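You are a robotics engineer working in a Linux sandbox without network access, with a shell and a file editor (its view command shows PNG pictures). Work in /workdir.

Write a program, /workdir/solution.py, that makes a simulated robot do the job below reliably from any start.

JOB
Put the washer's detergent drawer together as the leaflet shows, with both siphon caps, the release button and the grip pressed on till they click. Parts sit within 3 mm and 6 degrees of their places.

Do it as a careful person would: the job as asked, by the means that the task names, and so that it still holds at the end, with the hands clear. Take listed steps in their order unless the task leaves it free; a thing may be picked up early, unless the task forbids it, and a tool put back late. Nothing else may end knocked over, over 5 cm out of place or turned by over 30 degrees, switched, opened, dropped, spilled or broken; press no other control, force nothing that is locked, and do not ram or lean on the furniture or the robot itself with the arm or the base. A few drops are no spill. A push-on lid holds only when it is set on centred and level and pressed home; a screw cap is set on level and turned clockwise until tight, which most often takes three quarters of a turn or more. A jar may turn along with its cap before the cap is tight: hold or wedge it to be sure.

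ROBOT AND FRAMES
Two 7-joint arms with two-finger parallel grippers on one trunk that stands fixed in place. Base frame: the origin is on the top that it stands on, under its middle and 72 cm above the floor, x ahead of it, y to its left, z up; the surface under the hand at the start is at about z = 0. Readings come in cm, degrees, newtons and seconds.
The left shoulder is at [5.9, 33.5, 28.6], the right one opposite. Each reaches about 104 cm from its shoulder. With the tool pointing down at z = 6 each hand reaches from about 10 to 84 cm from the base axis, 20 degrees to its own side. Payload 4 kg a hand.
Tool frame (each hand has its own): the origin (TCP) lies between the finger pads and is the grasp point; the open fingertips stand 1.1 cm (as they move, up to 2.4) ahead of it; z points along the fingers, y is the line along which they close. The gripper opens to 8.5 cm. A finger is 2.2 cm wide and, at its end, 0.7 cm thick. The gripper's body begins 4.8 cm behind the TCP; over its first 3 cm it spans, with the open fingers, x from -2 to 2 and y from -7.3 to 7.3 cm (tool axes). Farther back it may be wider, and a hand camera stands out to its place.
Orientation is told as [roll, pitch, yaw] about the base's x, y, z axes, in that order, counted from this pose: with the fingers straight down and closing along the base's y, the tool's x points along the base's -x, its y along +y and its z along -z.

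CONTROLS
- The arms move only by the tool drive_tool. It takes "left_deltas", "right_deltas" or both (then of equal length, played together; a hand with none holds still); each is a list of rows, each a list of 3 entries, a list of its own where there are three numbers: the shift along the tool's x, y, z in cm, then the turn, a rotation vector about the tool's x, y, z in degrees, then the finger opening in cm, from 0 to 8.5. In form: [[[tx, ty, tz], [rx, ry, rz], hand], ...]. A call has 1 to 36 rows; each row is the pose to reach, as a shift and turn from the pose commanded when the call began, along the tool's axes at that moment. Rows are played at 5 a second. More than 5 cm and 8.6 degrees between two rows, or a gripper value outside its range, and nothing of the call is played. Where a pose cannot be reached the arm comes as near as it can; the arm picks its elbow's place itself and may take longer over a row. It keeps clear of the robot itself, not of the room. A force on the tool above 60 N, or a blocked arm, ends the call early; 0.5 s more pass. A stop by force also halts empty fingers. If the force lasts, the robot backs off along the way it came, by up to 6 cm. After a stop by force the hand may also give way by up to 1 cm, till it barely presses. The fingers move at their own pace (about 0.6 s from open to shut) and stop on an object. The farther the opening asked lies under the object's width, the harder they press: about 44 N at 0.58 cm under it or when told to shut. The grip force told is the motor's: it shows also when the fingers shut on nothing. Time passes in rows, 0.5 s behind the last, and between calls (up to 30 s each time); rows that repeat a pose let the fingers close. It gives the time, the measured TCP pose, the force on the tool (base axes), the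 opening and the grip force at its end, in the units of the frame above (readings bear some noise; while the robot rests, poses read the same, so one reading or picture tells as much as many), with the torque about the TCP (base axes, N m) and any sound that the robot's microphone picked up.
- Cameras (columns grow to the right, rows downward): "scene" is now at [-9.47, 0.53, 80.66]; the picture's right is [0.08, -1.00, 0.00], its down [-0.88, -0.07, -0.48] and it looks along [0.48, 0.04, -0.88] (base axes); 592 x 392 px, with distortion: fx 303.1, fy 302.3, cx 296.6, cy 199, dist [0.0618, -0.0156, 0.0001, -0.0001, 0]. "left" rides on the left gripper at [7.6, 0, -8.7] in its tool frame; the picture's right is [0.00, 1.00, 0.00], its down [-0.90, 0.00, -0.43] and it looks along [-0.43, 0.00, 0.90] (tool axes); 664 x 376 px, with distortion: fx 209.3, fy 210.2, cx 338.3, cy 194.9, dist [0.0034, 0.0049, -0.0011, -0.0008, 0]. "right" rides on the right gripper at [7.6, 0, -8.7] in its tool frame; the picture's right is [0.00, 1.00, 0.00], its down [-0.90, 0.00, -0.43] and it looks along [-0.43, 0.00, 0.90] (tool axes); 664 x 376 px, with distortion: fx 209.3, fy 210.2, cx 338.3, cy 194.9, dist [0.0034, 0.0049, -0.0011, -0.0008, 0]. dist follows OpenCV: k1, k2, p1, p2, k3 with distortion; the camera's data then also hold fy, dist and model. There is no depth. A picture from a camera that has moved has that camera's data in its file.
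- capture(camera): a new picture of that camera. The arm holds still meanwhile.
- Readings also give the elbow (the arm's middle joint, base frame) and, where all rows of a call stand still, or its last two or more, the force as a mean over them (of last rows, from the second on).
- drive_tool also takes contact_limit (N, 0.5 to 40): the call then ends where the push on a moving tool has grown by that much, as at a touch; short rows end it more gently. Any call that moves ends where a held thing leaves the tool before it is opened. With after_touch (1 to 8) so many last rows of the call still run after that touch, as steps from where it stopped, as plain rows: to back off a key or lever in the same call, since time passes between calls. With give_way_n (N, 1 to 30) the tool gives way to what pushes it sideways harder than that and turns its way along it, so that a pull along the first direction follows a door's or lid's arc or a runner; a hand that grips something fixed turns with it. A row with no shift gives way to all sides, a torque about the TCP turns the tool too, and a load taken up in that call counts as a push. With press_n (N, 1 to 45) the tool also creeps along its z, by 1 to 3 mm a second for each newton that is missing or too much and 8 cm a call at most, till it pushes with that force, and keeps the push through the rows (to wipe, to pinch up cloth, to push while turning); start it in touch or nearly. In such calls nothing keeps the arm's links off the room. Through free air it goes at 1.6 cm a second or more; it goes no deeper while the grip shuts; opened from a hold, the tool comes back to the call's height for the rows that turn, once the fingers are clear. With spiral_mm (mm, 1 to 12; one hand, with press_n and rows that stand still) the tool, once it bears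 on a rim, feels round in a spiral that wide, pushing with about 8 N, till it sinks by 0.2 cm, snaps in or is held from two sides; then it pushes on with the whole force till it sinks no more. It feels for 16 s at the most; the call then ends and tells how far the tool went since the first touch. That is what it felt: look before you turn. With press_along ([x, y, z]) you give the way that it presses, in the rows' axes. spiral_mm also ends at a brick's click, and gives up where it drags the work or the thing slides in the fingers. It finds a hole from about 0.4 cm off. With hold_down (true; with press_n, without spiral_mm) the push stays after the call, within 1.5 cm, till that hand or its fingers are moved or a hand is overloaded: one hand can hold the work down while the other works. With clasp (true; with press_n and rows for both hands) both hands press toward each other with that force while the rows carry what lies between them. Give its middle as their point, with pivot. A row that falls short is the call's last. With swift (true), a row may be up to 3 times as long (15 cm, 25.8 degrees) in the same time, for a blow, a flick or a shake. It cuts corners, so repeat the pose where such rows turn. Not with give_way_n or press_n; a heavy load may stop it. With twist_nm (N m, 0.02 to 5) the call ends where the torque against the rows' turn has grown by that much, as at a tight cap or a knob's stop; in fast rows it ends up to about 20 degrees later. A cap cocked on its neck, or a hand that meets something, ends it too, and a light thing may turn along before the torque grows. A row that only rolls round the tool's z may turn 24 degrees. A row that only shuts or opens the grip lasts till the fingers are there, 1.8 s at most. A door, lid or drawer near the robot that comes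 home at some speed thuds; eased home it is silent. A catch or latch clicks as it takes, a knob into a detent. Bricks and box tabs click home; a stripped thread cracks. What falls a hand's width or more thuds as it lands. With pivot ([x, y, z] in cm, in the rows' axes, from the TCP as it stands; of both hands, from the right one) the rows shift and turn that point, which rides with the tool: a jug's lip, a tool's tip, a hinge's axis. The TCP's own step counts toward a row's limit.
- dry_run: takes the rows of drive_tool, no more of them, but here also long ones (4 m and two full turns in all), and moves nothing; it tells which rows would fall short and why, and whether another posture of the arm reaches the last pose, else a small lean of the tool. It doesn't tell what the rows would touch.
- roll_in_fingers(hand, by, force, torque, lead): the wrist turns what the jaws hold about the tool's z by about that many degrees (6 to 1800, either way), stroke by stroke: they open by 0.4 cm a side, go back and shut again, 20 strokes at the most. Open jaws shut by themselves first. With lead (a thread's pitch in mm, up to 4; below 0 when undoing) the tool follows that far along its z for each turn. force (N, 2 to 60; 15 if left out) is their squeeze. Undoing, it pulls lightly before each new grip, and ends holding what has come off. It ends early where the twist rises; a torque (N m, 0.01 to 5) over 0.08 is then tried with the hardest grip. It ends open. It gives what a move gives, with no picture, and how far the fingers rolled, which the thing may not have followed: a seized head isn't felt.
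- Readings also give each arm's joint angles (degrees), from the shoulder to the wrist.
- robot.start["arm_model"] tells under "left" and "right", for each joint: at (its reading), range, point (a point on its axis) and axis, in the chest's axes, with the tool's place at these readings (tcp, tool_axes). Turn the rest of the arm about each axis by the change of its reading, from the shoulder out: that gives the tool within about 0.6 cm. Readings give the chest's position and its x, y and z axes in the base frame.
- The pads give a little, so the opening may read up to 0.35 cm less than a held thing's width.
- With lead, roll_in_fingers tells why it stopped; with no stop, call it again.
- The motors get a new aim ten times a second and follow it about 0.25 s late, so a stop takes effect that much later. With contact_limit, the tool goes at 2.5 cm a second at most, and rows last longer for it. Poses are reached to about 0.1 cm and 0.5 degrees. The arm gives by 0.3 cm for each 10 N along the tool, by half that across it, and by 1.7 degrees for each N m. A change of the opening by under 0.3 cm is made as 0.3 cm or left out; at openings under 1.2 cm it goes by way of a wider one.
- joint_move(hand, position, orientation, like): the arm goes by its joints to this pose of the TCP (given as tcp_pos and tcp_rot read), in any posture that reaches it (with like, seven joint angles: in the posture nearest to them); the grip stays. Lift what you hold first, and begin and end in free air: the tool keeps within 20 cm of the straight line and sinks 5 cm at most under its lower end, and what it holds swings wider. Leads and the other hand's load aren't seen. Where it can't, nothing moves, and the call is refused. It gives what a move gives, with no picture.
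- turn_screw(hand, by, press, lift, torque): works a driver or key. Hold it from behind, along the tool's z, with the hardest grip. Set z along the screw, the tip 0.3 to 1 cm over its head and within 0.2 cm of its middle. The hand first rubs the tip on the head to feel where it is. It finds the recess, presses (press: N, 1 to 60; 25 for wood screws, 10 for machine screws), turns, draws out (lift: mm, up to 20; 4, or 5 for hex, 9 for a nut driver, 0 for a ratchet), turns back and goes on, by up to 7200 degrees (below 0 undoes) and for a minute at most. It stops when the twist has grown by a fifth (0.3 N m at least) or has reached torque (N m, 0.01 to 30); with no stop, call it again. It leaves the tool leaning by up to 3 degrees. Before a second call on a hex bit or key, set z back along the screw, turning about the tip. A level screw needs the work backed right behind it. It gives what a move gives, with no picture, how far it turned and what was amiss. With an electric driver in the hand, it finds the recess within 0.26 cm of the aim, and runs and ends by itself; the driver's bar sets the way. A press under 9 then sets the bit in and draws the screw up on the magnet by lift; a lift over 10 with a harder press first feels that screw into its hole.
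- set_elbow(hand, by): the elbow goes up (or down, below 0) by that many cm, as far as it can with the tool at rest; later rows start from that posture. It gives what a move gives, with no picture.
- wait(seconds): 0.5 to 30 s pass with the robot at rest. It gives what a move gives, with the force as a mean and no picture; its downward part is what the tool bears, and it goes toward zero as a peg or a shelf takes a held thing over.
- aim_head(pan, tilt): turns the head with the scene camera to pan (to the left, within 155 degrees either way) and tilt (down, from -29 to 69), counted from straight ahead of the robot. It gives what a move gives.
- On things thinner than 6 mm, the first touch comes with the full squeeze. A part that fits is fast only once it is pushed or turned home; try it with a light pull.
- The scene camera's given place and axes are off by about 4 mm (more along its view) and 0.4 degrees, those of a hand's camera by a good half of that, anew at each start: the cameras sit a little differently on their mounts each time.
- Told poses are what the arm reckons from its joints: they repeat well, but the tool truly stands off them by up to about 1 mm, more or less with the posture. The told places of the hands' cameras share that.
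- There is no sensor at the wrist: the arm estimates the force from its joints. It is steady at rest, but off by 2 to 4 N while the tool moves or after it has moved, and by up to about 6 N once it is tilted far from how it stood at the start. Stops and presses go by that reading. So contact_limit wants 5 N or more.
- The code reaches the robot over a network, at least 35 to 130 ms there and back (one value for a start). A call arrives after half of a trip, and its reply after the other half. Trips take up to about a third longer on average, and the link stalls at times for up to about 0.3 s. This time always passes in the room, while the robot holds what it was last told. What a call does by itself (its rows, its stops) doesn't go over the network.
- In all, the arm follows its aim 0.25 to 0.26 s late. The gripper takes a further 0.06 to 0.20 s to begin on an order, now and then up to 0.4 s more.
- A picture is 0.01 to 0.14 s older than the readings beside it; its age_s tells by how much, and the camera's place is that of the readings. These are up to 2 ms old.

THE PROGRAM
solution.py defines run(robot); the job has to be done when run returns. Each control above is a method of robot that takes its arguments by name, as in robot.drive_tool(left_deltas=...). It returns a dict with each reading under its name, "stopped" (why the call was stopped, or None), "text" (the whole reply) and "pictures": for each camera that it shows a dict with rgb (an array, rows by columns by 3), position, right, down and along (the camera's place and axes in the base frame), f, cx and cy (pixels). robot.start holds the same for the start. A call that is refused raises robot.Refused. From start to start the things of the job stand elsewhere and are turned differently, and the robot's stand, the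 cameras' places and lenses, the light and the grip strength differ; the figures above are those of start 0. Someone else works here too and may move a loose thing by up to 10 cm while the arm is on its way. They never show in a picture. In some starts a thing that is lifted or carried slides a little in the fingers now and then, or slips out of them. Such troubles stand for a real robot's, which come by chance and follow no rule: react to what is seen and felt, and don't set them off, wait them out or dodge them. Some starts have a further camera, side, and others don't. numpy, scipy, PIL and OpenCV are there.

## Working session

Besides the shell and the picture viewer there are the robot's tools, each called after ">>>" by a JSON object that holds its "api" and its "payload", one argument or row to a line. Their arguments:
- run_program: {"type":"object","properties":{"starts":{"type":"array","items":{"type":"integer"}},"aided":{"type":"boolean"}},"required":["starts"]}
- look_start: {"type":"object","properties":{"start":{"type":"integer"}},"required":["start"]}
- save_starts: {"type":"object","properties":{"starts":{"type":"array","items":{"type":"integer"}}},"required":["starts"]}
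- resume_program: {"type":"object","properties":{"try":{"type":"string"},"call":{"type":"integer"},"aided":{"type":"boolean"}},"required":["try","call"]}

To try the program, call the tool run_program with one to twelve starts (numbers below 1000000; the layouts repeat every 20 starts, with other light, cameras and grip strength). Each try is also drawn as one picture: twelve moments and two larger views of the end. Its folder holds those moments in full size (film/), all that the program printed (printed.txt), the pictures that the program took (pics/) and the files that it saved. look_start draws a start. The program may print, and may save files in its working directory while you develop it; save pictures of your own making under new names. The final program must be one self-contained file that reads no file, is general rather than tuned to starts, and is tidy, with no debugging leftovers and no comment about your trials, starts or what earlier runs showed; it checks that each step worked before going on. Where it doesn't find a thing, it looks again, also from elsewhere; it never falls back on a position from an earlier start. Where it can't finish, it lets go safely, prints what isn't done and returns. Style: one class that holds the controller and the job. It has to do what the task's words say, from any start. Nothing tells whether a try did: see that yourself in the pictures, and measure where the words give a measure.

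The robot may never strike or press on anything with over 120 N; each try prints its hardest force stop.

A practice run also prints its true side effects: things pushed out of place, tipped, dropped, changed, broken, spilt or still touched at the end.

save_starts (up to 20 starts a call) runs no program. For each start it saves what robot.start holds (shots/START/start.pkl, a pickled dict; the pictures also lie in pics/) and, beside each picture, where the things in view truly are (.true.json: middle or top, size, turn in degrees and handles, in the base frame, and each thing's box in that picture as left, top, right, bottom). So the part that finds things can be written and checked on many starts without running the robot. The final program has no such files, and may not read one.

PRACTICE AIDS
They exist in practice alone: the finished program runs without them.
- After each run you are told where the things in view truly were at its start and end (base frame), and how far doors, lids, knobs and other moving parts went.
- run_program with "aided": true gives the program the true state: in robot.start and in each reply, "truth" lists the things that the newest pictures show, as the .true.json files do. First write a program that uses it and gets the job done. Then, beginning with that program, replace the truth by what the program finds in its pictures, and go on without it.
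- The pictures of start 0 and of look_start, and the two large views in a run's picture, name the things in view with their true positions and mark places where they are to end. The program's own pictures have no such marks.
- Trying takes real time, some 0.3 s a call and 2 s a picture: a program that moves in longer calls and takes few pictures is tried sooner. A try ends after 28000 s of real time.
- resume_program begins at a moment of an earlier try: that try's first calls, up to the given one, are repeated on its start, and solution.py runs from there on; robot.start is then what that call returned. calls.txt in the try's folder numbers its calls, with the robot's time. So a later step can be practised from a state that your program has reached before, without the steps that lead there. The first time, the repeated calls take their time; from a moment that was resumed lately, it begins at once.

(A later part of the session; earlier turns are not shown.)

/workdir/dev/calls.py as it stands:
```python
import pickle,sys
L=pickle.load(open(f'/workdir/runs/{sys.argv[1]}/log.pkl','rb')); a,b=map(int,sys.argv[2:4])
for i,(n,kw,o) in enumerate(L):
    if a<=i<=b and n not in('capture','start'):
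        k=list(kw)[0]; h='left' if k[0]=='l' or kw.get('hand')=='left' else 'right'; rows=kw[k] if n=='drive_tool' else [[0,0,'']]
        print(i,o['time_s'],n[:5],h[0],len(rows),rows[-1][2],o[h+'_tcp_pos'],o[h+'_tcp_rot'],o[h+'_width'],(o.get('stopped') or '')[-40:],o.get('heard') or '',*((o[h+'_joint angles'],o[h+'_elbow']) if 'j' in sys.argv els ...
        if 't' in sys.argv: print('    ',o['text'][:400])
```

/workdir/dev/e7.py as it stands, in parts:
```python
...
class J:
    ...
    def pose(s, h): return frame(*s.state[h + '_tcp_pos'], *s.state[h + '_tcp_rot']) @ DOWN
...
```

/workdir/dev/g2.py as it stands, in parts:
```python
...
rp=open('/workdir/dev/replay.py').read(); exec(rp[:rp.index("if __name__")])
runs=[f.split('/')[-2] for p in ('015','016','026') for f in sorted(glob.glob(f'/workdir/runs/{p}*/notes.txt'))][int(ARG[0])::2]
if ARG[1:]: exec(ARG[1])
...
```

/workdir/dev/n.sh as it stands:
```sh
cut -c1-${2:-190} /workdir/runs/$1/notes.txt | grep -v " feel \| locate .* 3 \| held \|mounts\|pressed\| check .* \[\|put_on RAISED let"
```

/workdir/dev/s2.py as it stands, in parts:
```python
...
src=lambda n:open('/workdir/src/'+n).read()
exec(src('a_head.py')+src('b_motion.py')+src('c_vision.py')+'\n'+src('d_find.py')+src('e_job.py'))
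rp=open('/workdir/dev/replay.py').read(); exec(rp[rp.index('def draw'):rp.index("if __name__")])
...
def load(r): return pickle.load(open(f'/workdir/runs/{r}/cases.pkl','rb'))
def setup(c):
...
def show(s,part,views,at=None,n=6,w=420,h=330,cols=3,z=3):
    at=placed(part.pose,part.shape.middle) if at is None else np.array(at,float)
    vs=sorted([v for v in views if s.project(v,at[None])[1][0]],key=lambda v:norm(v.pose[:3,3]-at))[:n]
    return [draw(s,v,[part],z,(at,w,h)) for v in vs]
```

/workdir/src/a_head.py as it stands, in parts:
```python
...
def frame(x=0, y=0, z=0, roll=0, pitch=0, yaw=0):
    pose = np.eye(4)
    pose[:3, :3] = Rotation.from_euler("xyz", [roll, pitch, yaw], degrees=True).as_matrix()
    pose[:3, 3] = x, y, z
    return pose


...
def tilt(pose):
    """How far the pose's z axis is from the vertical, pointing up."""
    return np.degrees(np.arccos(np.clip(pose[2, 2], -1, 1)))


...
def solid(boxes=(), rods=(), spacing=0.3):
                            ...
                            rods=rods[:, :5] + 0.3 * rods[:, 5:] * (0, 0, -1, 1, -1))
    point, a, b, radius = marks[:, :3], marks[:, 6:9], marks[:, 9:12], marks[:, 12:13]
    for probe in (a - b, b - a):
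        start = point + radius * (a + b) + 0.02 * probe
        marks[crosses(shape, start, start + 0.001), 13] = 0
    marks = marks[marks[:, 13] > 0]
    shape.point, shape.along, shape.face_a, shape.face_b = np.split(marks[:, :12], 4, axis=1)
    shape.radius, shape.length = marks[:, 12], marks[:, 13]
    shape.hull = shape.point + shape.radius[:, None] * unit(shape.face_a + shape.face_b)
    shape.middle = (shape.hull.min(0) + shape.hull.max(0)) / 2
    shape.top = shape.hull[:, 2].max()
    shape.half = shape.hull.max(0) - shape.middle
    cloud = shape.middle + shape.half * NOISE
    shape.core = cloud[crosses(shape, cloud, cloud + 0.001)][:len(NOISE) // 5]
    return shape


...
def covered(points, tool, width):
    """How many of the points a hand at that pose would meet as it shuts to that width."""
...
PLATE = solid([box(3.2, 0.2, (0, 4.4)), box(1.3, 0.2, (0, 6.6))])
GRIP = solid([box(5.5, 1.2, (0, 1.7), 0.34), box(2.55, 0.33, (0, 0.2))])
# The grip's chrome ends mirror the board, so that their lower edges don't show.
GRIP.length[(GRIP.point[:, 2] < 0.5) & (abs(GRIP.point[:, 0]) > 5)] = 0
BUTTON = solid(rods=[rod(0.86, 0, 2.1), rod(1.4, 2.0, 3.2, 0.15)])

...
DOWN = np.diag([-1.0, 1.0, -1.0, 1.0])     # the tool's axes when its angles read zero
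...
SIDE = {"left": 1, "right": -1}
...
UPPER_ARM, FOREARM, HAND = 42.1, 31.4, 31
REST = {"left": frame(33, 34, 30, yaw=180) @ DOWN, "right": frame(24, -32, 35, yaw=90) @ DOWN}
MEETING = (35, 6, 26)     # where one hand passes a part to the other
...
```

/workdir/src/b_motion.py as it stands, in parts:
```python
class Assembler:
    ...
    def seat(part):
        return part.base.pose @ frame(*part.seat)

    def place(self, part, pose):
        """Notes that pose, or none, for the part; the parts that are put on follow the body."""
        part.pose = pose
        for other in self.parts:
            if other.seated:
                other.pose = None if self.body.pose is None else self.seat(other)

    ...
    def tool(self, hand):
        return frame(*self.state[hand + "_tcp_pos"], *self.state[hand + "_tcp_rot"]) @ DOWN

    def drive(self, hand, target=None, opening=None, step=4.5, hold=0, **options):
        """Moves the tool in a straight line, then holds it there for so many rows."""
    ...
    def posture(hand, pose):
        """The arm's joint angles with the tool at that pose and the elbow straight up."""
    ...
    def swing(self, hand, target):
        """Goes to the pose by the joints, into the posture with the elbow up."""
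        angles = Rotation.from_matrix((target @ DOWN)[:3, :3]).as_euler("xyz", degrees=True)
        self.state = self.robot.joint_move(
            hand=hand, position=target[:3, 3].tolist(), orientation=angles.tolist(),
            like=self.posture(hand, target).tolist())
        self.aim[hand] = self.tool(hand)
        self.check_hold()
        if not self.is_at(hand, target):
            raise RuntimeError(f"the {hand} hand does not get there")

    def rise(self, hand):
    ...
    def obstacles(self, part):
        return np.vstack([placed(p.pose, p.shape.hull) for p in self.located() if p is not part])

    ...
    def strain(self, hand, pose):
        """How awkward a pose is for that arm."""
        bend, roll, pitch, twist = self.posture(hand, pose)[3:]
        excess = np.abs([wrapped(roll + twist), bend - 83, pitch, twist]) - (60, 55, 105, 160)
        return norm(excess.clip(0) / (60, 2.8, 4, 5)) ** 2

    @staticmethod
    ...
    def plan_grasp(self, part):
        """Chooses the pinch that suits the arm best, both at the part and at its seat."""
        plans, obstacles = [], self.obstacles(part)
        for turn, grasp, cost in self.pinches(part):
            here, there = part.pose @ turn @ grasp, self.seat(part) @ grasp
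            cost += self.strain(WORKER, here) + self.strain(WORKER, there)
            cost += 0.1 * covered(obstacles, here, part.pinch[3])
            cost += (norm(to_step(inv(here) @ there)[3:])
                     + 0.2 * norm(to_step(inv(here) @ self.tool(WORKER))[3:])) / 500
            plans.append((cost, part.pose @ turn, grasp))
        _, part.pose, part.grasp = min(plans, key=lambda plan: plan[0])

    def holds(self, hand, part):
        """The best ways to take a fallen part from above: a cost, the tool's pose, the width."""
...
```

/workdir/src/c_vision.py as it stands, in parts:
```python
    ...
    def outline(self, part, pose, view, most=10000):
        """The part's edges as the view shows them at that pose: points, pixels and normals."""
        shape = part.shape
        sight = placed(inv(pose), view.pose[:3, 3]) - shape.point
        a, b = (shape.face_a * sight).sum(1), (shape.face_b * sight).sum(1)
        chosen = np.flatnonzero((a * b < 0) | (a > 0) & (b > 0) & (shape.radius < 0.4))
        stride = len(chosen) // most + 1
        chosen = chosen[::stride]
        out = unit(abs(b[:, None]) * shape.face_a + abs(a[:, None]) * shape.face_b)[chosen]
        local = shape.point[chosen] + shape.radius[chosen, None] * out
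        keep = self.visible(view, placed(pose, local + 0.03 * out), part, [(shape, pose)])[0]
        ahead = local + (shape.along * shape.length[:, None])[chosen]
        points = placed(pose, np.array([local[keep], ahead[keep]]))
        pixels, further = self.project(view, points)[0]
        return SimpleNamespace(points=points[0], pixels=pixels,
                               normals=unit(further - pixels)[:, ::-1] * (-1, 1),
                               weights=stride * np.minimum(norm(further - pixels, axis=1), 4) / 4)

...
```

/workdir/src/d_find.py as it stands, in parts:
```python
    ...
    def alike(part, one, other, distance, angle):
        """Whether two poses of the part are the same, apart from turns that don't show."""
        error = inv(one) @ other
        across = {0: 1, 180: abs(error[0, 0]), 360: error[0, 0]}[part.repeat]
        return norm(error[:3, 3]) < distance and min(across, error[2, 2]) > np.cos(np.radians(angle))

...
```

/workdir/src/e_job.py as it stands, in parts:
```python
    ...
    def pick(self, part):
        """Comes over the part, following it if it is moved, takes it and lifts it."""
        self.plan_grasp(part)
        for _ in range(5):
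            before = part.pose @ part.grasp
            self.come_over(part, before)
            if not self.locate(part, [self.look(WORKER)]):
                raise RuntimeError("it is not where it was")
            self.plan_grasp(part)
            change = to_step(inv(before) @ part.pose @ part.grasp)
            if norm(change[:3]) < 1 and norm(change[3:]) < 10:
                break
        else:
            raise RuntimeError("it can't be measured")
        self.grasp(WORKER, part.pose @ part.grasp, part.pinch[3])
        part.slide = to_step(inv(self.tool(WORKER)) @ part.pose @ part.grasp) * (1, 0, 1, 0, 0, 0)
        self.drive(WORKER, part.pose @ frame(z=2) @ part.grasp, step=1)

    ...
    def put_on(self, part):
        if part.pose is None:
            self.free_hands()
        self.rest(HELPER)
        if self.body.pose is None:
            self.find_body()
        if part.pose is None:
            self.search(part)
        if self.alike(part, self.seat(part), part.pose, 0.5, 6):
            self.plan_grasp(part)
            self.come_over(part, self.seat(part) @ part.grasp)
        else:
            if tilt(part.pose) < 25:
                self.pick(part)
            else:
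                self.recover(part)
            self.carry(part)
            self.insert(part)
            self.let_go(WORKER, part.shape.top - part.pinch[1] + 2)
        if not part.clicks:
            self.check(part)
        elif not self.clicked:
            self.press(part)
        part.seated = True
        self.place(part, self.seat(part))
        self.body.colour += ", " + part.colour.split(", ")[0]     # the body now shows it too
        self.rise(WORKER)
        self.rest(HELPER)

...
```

```bash
cd /workdir && grep -A60 "search grip" runs/027_start105/notes.txt | grep -v "feel False" | cut -c1-150; grep -h "held grip" runs/027_start10[0124]/notes.txt | cut -c1-140
```

```text
744.2 #459 search grip 0.72 203.2 middle [35.76 38.61  1.69] up [ 0.   -0.08  1.  ] x [1.   0.1  0.01] spot [37.  -5.5]
772.5 #463 locate grip 1 0.64 [35.42 38.53  0.89  4.65 -0.16  5.93]
785.3 #473 held grip 0.57 [ 0.04 -0.   -0.04  0.    0.65 -0.  ] body 0.62 off [ 0.12  0.04  4.03  0.42 -0.59  0.  ]
788.3 #477 held grip 0.63 [ 0.   -0.    0.02  0.    0.15 -0.  ] body 0.59 off [-0.09  0.05  1.75 -0.05  0.54 -0.02]
791.3 #479 feel True [-0.01 -0.02  0.58] 
793.5 #484 held grip 0.67 [ 0.02 -0.    0.    0.    0.34 -0.  ] body 0.6 off [ 0.01  0.03  1.78  0.06 -0.54 -0.52]
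796.3 #486 feel True [-0.03  0.02  0.6 ] 
798.6 #491 held grip 0.67 [ 0.   -0.   -0.    0.    0.26 -0.  ] body 0.6 off [-0.08  0.04  1.79 -0.15  0.74  0.02]
801.5 #493 feel True [ 0.03 -0.01  0.6 ] 
803.9 #498 held grip 0.63 [-0.01 -0.    0.06  0.    0.15 -0.  ] body 0.59 off [-0.07  0.02  1.7  -0.07 -0.04 -0.25]
806.8 #500 feel True [0.02 0.01 0.53] 
809.2 #505 held grip 0.62 [-0.   -0.    0.01  0.    0.58 -0.  ] body 0.6 off [-0.04 -0.1   1.81 -0.1  -0.31  1.15]
812.1 #507 feel True [-0.03 -0.01  0.59] 
814.4 #512 held grip 0.62 [ 0.02 -0.   -0.02  0.    0.59 -0.  ] body 0.6 off [ 0.06  0.06  1.82  0.09 -0.18  0.2 ]
817.2 #514 feel True [0.01 0.01 0.63] 
819.4 #519 held grip 0.64 [ 0.02 -0.    0.03  0.    0.61 -0.  ] body 0.59 off [-0.01  0.03  1.79  0.15  0.22 -0.73]
822.4 #521 feel True [-0.01  0.04  0.51] 
824.8 #526 held grip 0.7 [ 0.01 -0.   -0.01  0.    0.61 -0.  ] body 0.61 off [ 0.06 -0.12  1.85  0.01 -0.06  0.43]
828.0 #528 feel True [ 0.02 -0.04  0.61] 
830.4 #533 held grip 0.63 [-0.01 -0.    0.03  0.    0.65 -0.  ] body 0.59 off [-0.09  0.03  1.7   0.17  0.07 -0.26]
833.2 #535 feel True [0.01 0.05 0.57] 
835.4 #540 held grip 0.61 [ 0.35  0.   -0.1   0.   -0.51 -0.  ] body 0.6 off [ 0.29  0.05  1.84  0.05  0.83 -0.03]
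839.3 #543 feel True [0.02 0.07 0.73] 
844.6 #547 feel True [ 0.06 -0.    0.94] 
850.2 #550 pressed grip
853.9 #552 == done grip
850.3 #504 held grip 0.6 [ 0.02 -0.   -0.06  0.    0.14 -0.  ] body 0.61 off [ 0.01  0.15  4.04  0.55 -0.07 -0.15]
853.3 #508 held grip 0.55 [ 0.09 -0.   -0.21  0.    0.81  0.  ] body 0.6 off [ 0.1  -0.    1.94 -0.32 -0.56 -0.95]
774.0 #474 held grip 0.68 [ 0.14  0.    0.07  0.   -0.46 -0.  ] body 0.62 off [ 0.06 -0.05  3.85  0.18  0.18  0.43]
776.9 #478 held grip 0.64 [ 0.15 -0.    0.   -0.   -0.83 -0.  ] body 0.59 off [ 0.   -0.    1.83  0.09  0.11 -0.12]
1062.9 #623 held grip 0.63 [-0.01 -0.    0.02  0.   -2.1   0.  ] body 0.57 off [-0.11  0.05  4.15  0.34  1.87 -0.31]
1066.0 #627 held grip 0.69 [ 0.01 -0.    0.01 -0.   -1.71  0.  ] body 0.59 off [ 0.03 -0.08  1.73 -0.2   0.19 -0.14]
```

```bash
cd /workdir && python3 - <<'E'
def sub(f,a,b,n=1):
    t=open('src/'+f).read(); assert t.count(a)>=1,(f,a); open('src/'+f,'w').write(t.replace(a,b) if n==0 else t.replace(a,b,n))
sub('a_head.py','''# The grip's chrome ends mirror the board, so that their lower edges don't show.
GRIP.length[(GRIP.point[:, 2] < 0.5) & (abs(GRIP.point[:, 0]) > 5)] = 0
''','''# The grip's chrome ends mirror the board: they show no creases and no lower edges.
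GRIP.creased &= abs(GRIP.point[:, 0]) < 5
GRIP.length *= GRIP.creased | (GRIP.point[:, 2] > 0.5)
''')
sub('a_head.py','''    shape.hull = shape.point''','''    shape.creased = shape.radius < 0.4
    shape.hull = shape.point''')
sub('c_vision.py','(shape.radius < 0.4)','shape.creased')
E
sed -i "s/('015','016','026')/('015','016','026','027')/" dev/g2.py; (python3 dev/g2.py 0 > tmp/r0.txt 2>&1 &) ; python3 dev/g2.py 1 > tmp/r1.txt 2>&1; sleep 15; cat tmp/r0.txt tmp/r1.txt | sort -k2,2 -k1,1
```

```text
01558 gr -0.12,-0.02(0.62) | 0.38,-0.16(0.64) | 0.33,-0.02(0.57)
01559 gr -0.13,-0.01(0.70) | 0.49,0.03(0.62) | 0.60,-0.05(0.73)
01561 gr -0.19,-0.03(0.61) | 0.59,-0.21(0.65) | 0.62,-0.19(0.68)
01562 gr -0.18,0.01(0.69) | 1.07,0.70(0.65) | 1.08,0.70(0.72)
01565 gr 0.45,-4.15(0.53) | 0.23,-0.12(0.63) | 0.26,-0.07(0.63)
01566 gr -0.18,-0.02(0.60) | 0.41,-0.20(0.65) | 0.41,-0.18(0.73)
01567 gr -0.08,-0.09(0.52) | 0.43,-0.14(0.66) | 0.42,-0.08(0.67)
01580 gr -0.02,-0.00(0.70) | 0.41,-0.20(0.71) | 0.46,-0.11(0.65)
01588 gr -0.09,0.04(0.50) | 0.36,-0.19(0.52) | 0.43,-0.14(0.53)
01657 gr -0.17,0.04(0.62) | 0.43,-0.10(0.65) | 0.58,-0.14(0.72)
02624 gr -0.17,0.03(0.74) | 0.41,-0.26(0.63) | 0.41,-0.27(0.65)
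02625 gr -0.16,0.03(0.85) | 0.50,-0.31(0.63) | 0.45,-0.18(0.63)
02626 gr -0.19,0.06(0.94) | 0.48,-0.20(0.55) | 0.15,0.07(0.52)
02627 gr -0.29,-0.00(0.75) | 0.43,-0.30(0.61) | 0.61,-0.31(0.72)
027100 gr -0.28,-0.08(0.67) | 0.28,-0.22(0.65) | 0.30,-0.20(0.64)
027102 gr -0.23,-0.05(0.63) | 0.07,0.08(0.72) | 0.04,0.04(0.66)
027104 gr -0.17,-0.03(0.77) | -0.08,0.04(0.67) | -0.05,0.03(0.70)
027105 gr -0.19,0.05(0.58) | 0.26,-0.16(0.59) | 0.29,-0.08(0.65)
```

```bash
cd /workdir && sed -i 's/box(5.5, 1.2, (0, 1.7), 0.34)/box(5.4, 1.2, (0, 1.7), 0.34)/' src/a_head.py; (python3 dev/g2.py 0 > tmp/r0.txt 2>&1 &) ; python3 dev/g2.py 1 > tmp/r1.txt 2>&1; sleep 15; cat tmp/r0.txt tmp/r1.txt | sort -k2,2 -k1,1; grep -h "locate grip 1" runs/015_start{58,59,61,66,67,80,88}/notes.txt | cut -c25-50 | tr '\n' ' '
```

```text
01558 gr -0.13,-0.02(0.61) | 0.30,-0.14(0.64) | 0.49,-0.11(0.58)
01559 gr -0.17,-0.01(0.69) | 0.28,0.10(0.62) | 0.50,-0.02(0.74)
01561 gr -0.20,-0.03(0.59) | 0.05,-0.08(0.58) | 0.02,-0.04(0.64)
01562 gr -0.21,0.01(0.69) | 1.16,0.72(0.60) | 1.09,0.68(0.70)
01565 gr 0.40,-4.16(0.51) | 0.22,-0.13(0.50) | 0.33,-0.13(0.58)
01566 gr -0.28,-0.02(0.59) | 0.28,-0.16(0.66) | 0.28,-0.15(0.74)
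01567 gr -0.14,-0.09(0.52) | 0.51,-0.19(0.68) | 0.11,0.06(0.60)
01580 gr -0.03,-0.00(0.70) | 0.33,-0.19(0.70) | 0.35,-0.08(0.64)
01588 gr -0.06,0.04(0.56) | 0.43,-0.23(0.58) | 0.48,-0.21(0.55)
01657 gr -0.20,0.04(0.64) | 0.44,-0.09(0.65) | 0.46,-0.10(0.71)
02624 gr -0.22,0.03(0.77) | 0.33,-0.24(0.61) | 0.42,-0.31(0.64)
02625 gr -0.19,0.03(0.85) | 0.45,-0.31(0.66) | 0.33,-0.14(0.61)
02626 gr -0.24,0.06(0.95) | 0.13,-0.07(0.50) | 0.44,-0.01(0.54)
02627 gr -0.37,-0.00(0.76) | 0.46,-0.29(0.65) | 0.30,-0.20(0.68)
027100 gr -0.29,-0.08(0.67) | 0.23,-0.21(0.64) | 0.27,-0.20(0.62)
027102 gr -0.28,-0.05(0.63) | 0.00,0.11(0.71) | 0.11,-0.00(0.63)
027104 gr -0.25,-0.03(0.76) | 0.01,0.02(0.60) | 0.04,0.01(0.68)
027105 gr -0.26,0.04(0.57) | 0.21,-0.16(0.60) | 0.12,-0.02(0.63)
 0.58 [36.02 39.98  0.9     0.72 [35.96 40.    0.9     0.58 [35.8  39.97  0.9     0.71 [35.97 39.98  0.9     0.68 [36.03 39.91  0.9     0.55 [36.04 40.    0.9     0.65 [36.06 40.04  0.9    
```

```bash
cd /workdir && sed -i 's/box(5.4, 1.2, (0, 1.7), 0.34)/box(5.6, 1.2, (0, 1.7), 0.34)/' src/a_head.py; (python3 dev/g2.py 0 > tmp/r0.txt 2>&1 &) ; python3 dev/g2.py 1 > tmp/r1.txt 2>&1; sleep 15; cat tmp/r0.txt tmp/r1.txt | sort -k2,2 -k1,1; grep -o '"dispenser grip[^}]*' shots/0/pics/*left*.true.json | head -1 | cut -c1-300
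```

```text
01558 gr -0.02,-0.02(0.53) | 0.46,-0.18(0.62) | 0.31,-0.03(0.52)
01559 gr -0.06,-0.01(0.67) | 0.44,0.06(0.63) | 0.48,-0.03(0.73)
01561 gr -0.32,-0.03(0.38) | 0.49,-0.12(0.60) | 0.07,-0.04(0.66)
01562 gr -0.10,0.01(0.67) | 0.99,0.74(0.62) | 1.05,0.72(0.69)
01565 gr 0.37,-4.17(0.44) | 0.24,-0.07(0.52) | 0.18,-0.01(0.54)
01566 gr -0.18,-0.02(0.55) | 0.13,-0.10(0.60) | 0.34,-0.13(0.72)
01567 gr -0.02,-0.09(0.43) | 0.32,-0.14(0.65) | 0.31,0.01(0.63)
01580 gr 0.05,-0.00(0.66) | 0.17,-0.16(0.66) | 0.37,-0.03(0.58)
01588 gr -0.24,0.04(0.45) | 0.42,-0.20(0.58) | 0.32,-0.04(0.55)
01657 gr -0.08,0.04(0.51) | -0.09,0.04(0.63) | 0.14,-0.02(0.68)
02624 gr -0.45,0.03(0.46) | 0.50,-0.28(0.66) | 0.33,-0.21(0.61)
02625 gr -0.05,0.03(0.82) | 0.26,-0.17(0.58) | 0.38,-0.14(0.62)
02626 gr -0.09,0.06(0.91) | 0.35,-0.12(0.51) | 0.24,0.04(0.53)
02627 gr -0.16,-0.00(0.73) | 0.46,-0.30(0.63) | 0.53,-0.26(0.71)
027100 gr -0.16,-0.08(0.57) | 0.18,-0.12(0.60) | 0.22,-0.14(0.56)
027102 gr -0.18,-0.05(0.64) | -0.01,0.11(0.72) | -0.05,0.09(0.67)
027104 gr -0.11,-0.03(0.75) | -0.09,0.06(0.61) | -0.14,0.08(0.68)
027105 gr -0.20,0.05(0.61) | 0.14,-0.08(0.56) | 0.19,-0.03(0.64)
"dispenser grip", "centre": [36.5, 40.0, 1.8], "size": [2.4, 11.0, 1.7], "yaw": -90.0, "tilt": 0, "foot_top_z": [0.9, 2.6], "box": [432, 75, 459, 139]
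```

```bash
cd /workdir && sed -i 's/box(5.6, 1.2, (0, 1.7), 0.34)/box(5.5, 1.2, (0, 1.7), 0.34)/' src/a_head.py && python3 - <<'E'
def sub(f,a,b,n=1):
    t=open('src/'+f).read(); assert t.count(a)>=1,(f,a); open('src/'+f,'w').write(t.replace(a,b) if n==0 else t.replace(a,b,n))
sub('a_head.py','frame(33, 34, 30, yaw=180)','frame(28, 48, 35, yaw=180)')
sub('b_motion.py','''        angles = Rotation.from_matrix((target @ DOWN)[:3, :3]).as_euler("xyz", degrees=True)
        self.state = self.robot.joint_move(
            hand=hand, position=target[:3, 3].tolist(), orientation=angles.tolist(),
            like=self.posture(hand, target).tolist())
''','''        angles = Rotation.from_matrix((target @ DOWN)[:3, :3]).as_euler("xyz", degrees=True)
        goal = dict(hand=hand, position=target[:3, 3].tolist(), orientation=angles.tolist(),
                    like=self.posture(hand, target).tolist())
        try:
            self.state = self.robot.joint_move(**goal)
        except self.robot.Refused:
            self.drive(hand, frame(*(target - self.tool(hand))[:3, 3] / 2) @ self.tool(hand))
            self.state = self.robot.joint_move(**goal)
''')
sub('b_motion.py','''"""Goes to the pose by the joints, into the posture with the elbow up."""''','''"""Goes to the pose by the joints, with the elbow up; if need be, half way straight."""''')
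sub('b_motion.py','''        return norm(excess.clip(0) / (60, 2.8, 4, 5)) ** 2
''','''        across = max(0, -SIDE[hand] * pose[1, 3] - 25)
        return norm(excess.clip(0) / (60, 2.8, 4, 5)) ** 2 + 0.3 * across
''')
E
cat > dev/h4.py <<'E'
exec(open('/workdir/dev/s2.py').read()); import glob
c=load('027_start100')[0]; s,p,v=setup(c); s.state=dict(s.state)
TRUE={'soft':(40.7,30.5),'blea':(40.7,13),'prew':(40.7,-16.5),'liqu':(30.5,-14),'outl':(30.5,-20),'fron':(26.3,33),'blue':(41,21.5),'yell':(41,4.8),'rele':(21.5,-17),'grip':(36.5,40)}
for p in s.parts: p.pose=frame(*TRUE[p.name[:4]],.9); p.seated=False
for p in s.parts:
    s.plan_grasp(p); print(p.name[:5],covered(s.obstacles(p),p.pose@p.grasp,p.pinch[3]),covered(s.obstacles(p),s.seat(p)@p.grasp,p.pinch[3]),end='; '); p.seated=True; s.place(p,s.seat(p))
print()
for f in sorted(glob.glob('/workdir/runs/02[4-7]*/cases.pkl')):
  for k,c in enumerate(pickle.load(open(f,'rb'))):
    s,p,v=setup(c); p.pose=c['found']
    if p.pose is None or tilt(p.pose)>25 or s.body.pose is None: continue
    s.plan_grasp(p); print(f[14:26],k,p.name[:5],'%.0f'%tilt(p.pose),covered(s.obstacles(p),p.pose@p.grasp,p.pinch[3]),end='; ')
print(s.posture('left',REST['left']))
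E
python3 dev/h4.py
```

```text
softe 0 0; bleac 0 0; prewa 0 0; blue  0 0; yello 0 0; liqui 0 0; outle 0 0; relea 0 24; front 0 0; grip 0 0; 
024_start23/ 0 softe 1 0; 024_start23/ 1 bleac 0 0; 024_start23/ 2 prewa 1 0; 024_start23/ 9 relea 4 0; 025_start24/ 0 bleac 0 0; 026_start24/ 2 grip 3 0; 026_start25/ 1 grip 3 0; 026_start26/ 1 grip 4 0; 026_start27/ 2 grip 2 6; 027_start100 0 prewa 0 0; 027_start100 4 grip 3 0; 027_start102 0 blue  0 0; 027_start102 3 grip 9 0; 027_start104 0 bleac 0 0; 027_start104 2 outle 15 10; 027_start104 4 outle 9 14; 027_start104 5 relea 2 0; 027_start105 3 grip 5 0; [-34.29  -6.07   0.   104.25   0.    81.83  34.29]
```

```bash
cd /workdir && python3 - <<'E'
def sub(f,a,b,n=1):
    t=open('src/'+f).read(); assert t.count(a)>=1,(f,a); open('src/'+f,'w').write(t.replace(a,b) if n==0 else t.replace(a,b,n))
sub('b_motion.py','''        """Chooses the pinch that suits the arm best, both at the part and at its seat."""
''','''        """Chooses the pinch that suits the arm best, both at the part and at its seat.

        Tells whether the hand has room for it.
        """
''')
sub('b_motion.py','''        _, part.pose, part.grasp = min(plans, key=lambda plan: plan[0])
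''','''        _, part.pose, part.grasp = min(plans, key=lambda plan: plan[0])
        return covered(obstacles, part.pose @ part.grasp, part.pinch[3]) < 9
''')
sub('e_job.py','''        if self.alike(part, self.seat(part), part.pose, 0.5, 6):
            self.plan_grasp(part)
''','''        has_room = self.plan_grasp(part)
        if self.alike(part, self.seat(part), part.pose, 0.5, 6):
''')
sub('e_job.py','if tilt(part.pose) < 25:','if has_room and tilt(part.pose) < 25:')
sub('e_job.py','''takes it and lifts it."""
        self.plan_grasp(part)
''','''takes it and lifts it."""
''')
E
bash dev/n.sh 027_start105 200 | grep -A6 "locate prewash insert 1" | head -9; python3 dev/calls.py 027_start105 112 124 | cut -c1-130; bash dev/n.sh 027_start100 200 | grep -A3 "locate prewash insert 1" | head -5;  bash dev/n.sh 027_start100 200 | tail -9
```

```text
138.6 #77 locate prewash insert 1 0.89 [ 40.75 -16.43   0.91   0.01  -0.04  -0.03]
184.8 #116 search prewash insert 0.52 131.99 middle [32.79 -2.53  3.47] up [-0.12 -0.99  0.02] x [-0.99  0.12 -0.  ] spot [ 39.  -10.5]
184.8 #116 handover cost 2.14 width 6.44 hold [-0.   -3.22  2.95] [ 0.    1.   -0.02] [-1.  0. -0.] pinch [ 0.    0.26 -0.97] [-1.  0.  0.]
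228.3 #123 recover RAISED the fingers missed it
228.3 #123 put_on RAISED the fingers missed it
267.1 #155 search prewash insert 0.48 146.14 middle [26.94 -6.7   3.49] up [-0.18 -0.98 -0.01] x [-0.98  0.18 -0.  ] spot [37.5 -4. ]
267.1 #155 handover cost 1.91 width 6.44 hold [-0.   -3.15  2.35] [0.   1.   0.01] [-1.  0. -0.] pinch [ 0.    0.26 -0.97] [-1.  0.  0.]
113 183.3 drive l 4 8.5 [32.99, 9.96, 16.98] [0.2, 0.4, 100.2] 8.51  
115 184.8 drive l 4 8.5 [33.03, 26.05, 17.03] [-0.3, 0.2, 100.0] 8.51  
117 214.6 joint l 1  [33.02, 33.95, 29.97] [0.0, 0.3, 179.9] 8.51  
118 221.7 joint r 1  [32.81, -2.27, 18.97] [-0.1, 0.0, -97.3] 8.51  
119 222.8 drive r 3 8.5 [32.84, -2.25, 9.18] [-0.2, -0.1, -96.9] 8.51  
120 224.0 drive r 2 7.940029955272717 [32.84, -2.26, 9.17] [0.2, 0.0, -96.9] 7.92  
121 224.7 drive r 1 7.940029955272717 [32.88, -2.22, 8.81] [0.2, 0.1, -96.9] 7.92  
122 226.3 drive r 5 7.940029955272717 [32.81, -2.29, 6.62] [0.2, 0.0, -96.9] 7.92  
123 228.3 drive r 4 0.0 [32.81, -2.28, 6.64] [0.2, 0.0, -97.0] 0.0  
124 230.2 drive l 3 8.5 [33.01, 34.02, 29.95] [0.0, 0.2, 179.9] 8.51  
137.4 #77 locate prewash insert 1 0.89 [ 40.62 -16.38   0.85  -0.    -0.02  -0.1 ]
145.0 #81 put_on RAISED the fingers missed it
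182.7 #113 search prewash insert 0.81 138.94 middle [40.11 -9.11  3.93] up [0. 0. 1.] x [ 1.   -0.02 -0.  ] spot [35.5 -2. ]
211.6 #117 locate prewash insert 1 0.91 [40.09 -9.01  0.76 -0.02  0.02 -1.18]
245.7 #141 == done prewash insert
683.9 #409 == done front
687.1 #412 locate grip 1 0.67 [36.47 39.92  0.88 -0.    0.01 -0.11]
732.5 #451 search grip 0.57 172.13 middle [35.12 37.91  2.48] up [-0.02  0.75  0.66] x [ 1.    0.02 -0.  ] spot [36.5 -5.5]
732.5 #451 handover cost 2.06 width 1.5 hold [-3.79  2.17  0.85] [-0. -1. -0.] [-0. -0. -1.] pinch [-0.26  0.   -0.97] [-0. -1. -0.]
773.3 #458 recover RAISED the fingers missed it
773.3 #458 put_on RAISED the fingers missed it
809.5 #490 search grip 0.73 95.72 middle [35.03 39.16  1.55] up [-0.   -0.05  1.  ] x [-1.   -0.09 -0.01] spot [36.5 -5.5]
838.0 #494 locate grip 1 0.69 [34.7  39.05  0.75  2.59 -0.18  5.63]
869.6 #519 == done grip
```

```bash
cd /workdir && ls && wc -l src/* && cat dev/build.sh && cat tmp/cfg_random.py && cat dev/drops.py
```

```text
cases.pkl
dev
pics
runs
shots
solution.py
src
src_v1
start0
tmp
  284 src/a_head.py
  264 src/b_motion.py
  204 src/c_vision.py
  242 src/d_find.py
  198 src/e_job.py
 1192 total
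#!/bin/bash
# build.sh [extra files]: final program, plus development hooks if given
cd /workdir; cat src/a_head.py src/b_motion.py src/c_vision.py <(echo) src/d_find.py src/e_job.py "$@" > solution.py; python3 -c "import ast;ast.parse(open('solution.py').read())"; wc -l solution.py
DROP = {}; ALL = True; MODE = 'way'; SEED = 0; TRIES = 4
_init = Assembler.__init__
def init(s, robot):
    _init(s, robot)
    rng = np.random.default_rng(int(abs(robot.start['left_tcp_pos'][0] * 100)) + SEED)
    DROP.clear(); DROP.update({PARTS[k]['name']: 1 for k in [rng.choice([0, 1, 2, 3, 4]), rng.choice([5, 6, 7]), rng.choice([8, 9])]})
Assembler.__init__ = init


# ---- stress test: parts are let fall
_carry = Assembler.carry
def carry(s, part):
    part.drops = getattr(part, 'drops', 0) + 1
    if part.drops > DROP.get(part.name, 0): return _carry(s, part)
    rng = np.random.default_rng(int(abs(s.robot.start['left_tcp_pos'][0] * 100)) + 7 * s.parts.index(part) + SEED + 1000 * part.drops)
    start, end = part.pose, s.seat(part)
    height = s.ceiling(part, start, end, norm(part.shape.half[:2]) + 1.5) + 3
    s.drive(WORKER, at_height(start, height) @ part.grasp, step=3)
    if MODE == 'way':
        share = rng.uniform(0, 1); move = to_step(inv(s.aim[WORKER]) @ at_height(end, height) @ part.grasp)
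        n = int(max(norm(move[:3]) / 4.5, norm(move[3:]) / 8)) + 1; gap = min(part.pinch[3] + 2, 8); when = int(share * (n + 1)) - 1
        rows = [[*(min(k / n, 1) * move).reshape(2, 3).tolist(), 0.0 if k < when else gap] for k in range(1, n + 4)]
        s.held.clear(); s.state = s.robot.drive_tool(left_deltas=rows); s.aim[WORKER] = s.tool(WORKER); s.opening[WORKER] = gap
    else:
        tool = at_height(start, height) @ part.grasp; tool[:2, 3] = s.spot[0] - 3, s.spot[1]; tool = at_height(tool, 15)
        s.drive(WORKER, tool)
        axis = rng.uniform(0, 2 * np.pi); lean = from_step(np.r_[0, 0, 0, np.cos(axis), np.sin(axis), 0] * 40)
        if part.name == 'grip': lean = frame(roll=45 * (-1) ** part.drops)
        s.drive(WORKER, at_height(tool @ lean, 12)); s.held.clear(); s.drive(WORKER, opening=min(part.pinch[3] + 3, 8), hold=2)
    raise RuntimeError('let fall')
Assembler.carry = carry
def assemble(s):
    s.get_ready()
    wanted = [p for p in s.parts if p.name in DROP]
    for part in s.parts:
        if not ALL and not any(part is p or part is p.base for p in wanted): continue
        if part.base is not s.body and not part.base.seated: continue
        s.clicked = False
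        for k in range(TRIES + DROP.get(part.name, 0)):
            if s.attempt(part.name, s.put_on, part): break
            part.pose = None
        else: print(part.name, 'FAILED'); s.free_hands()
Assembler.assemble = assemble
```

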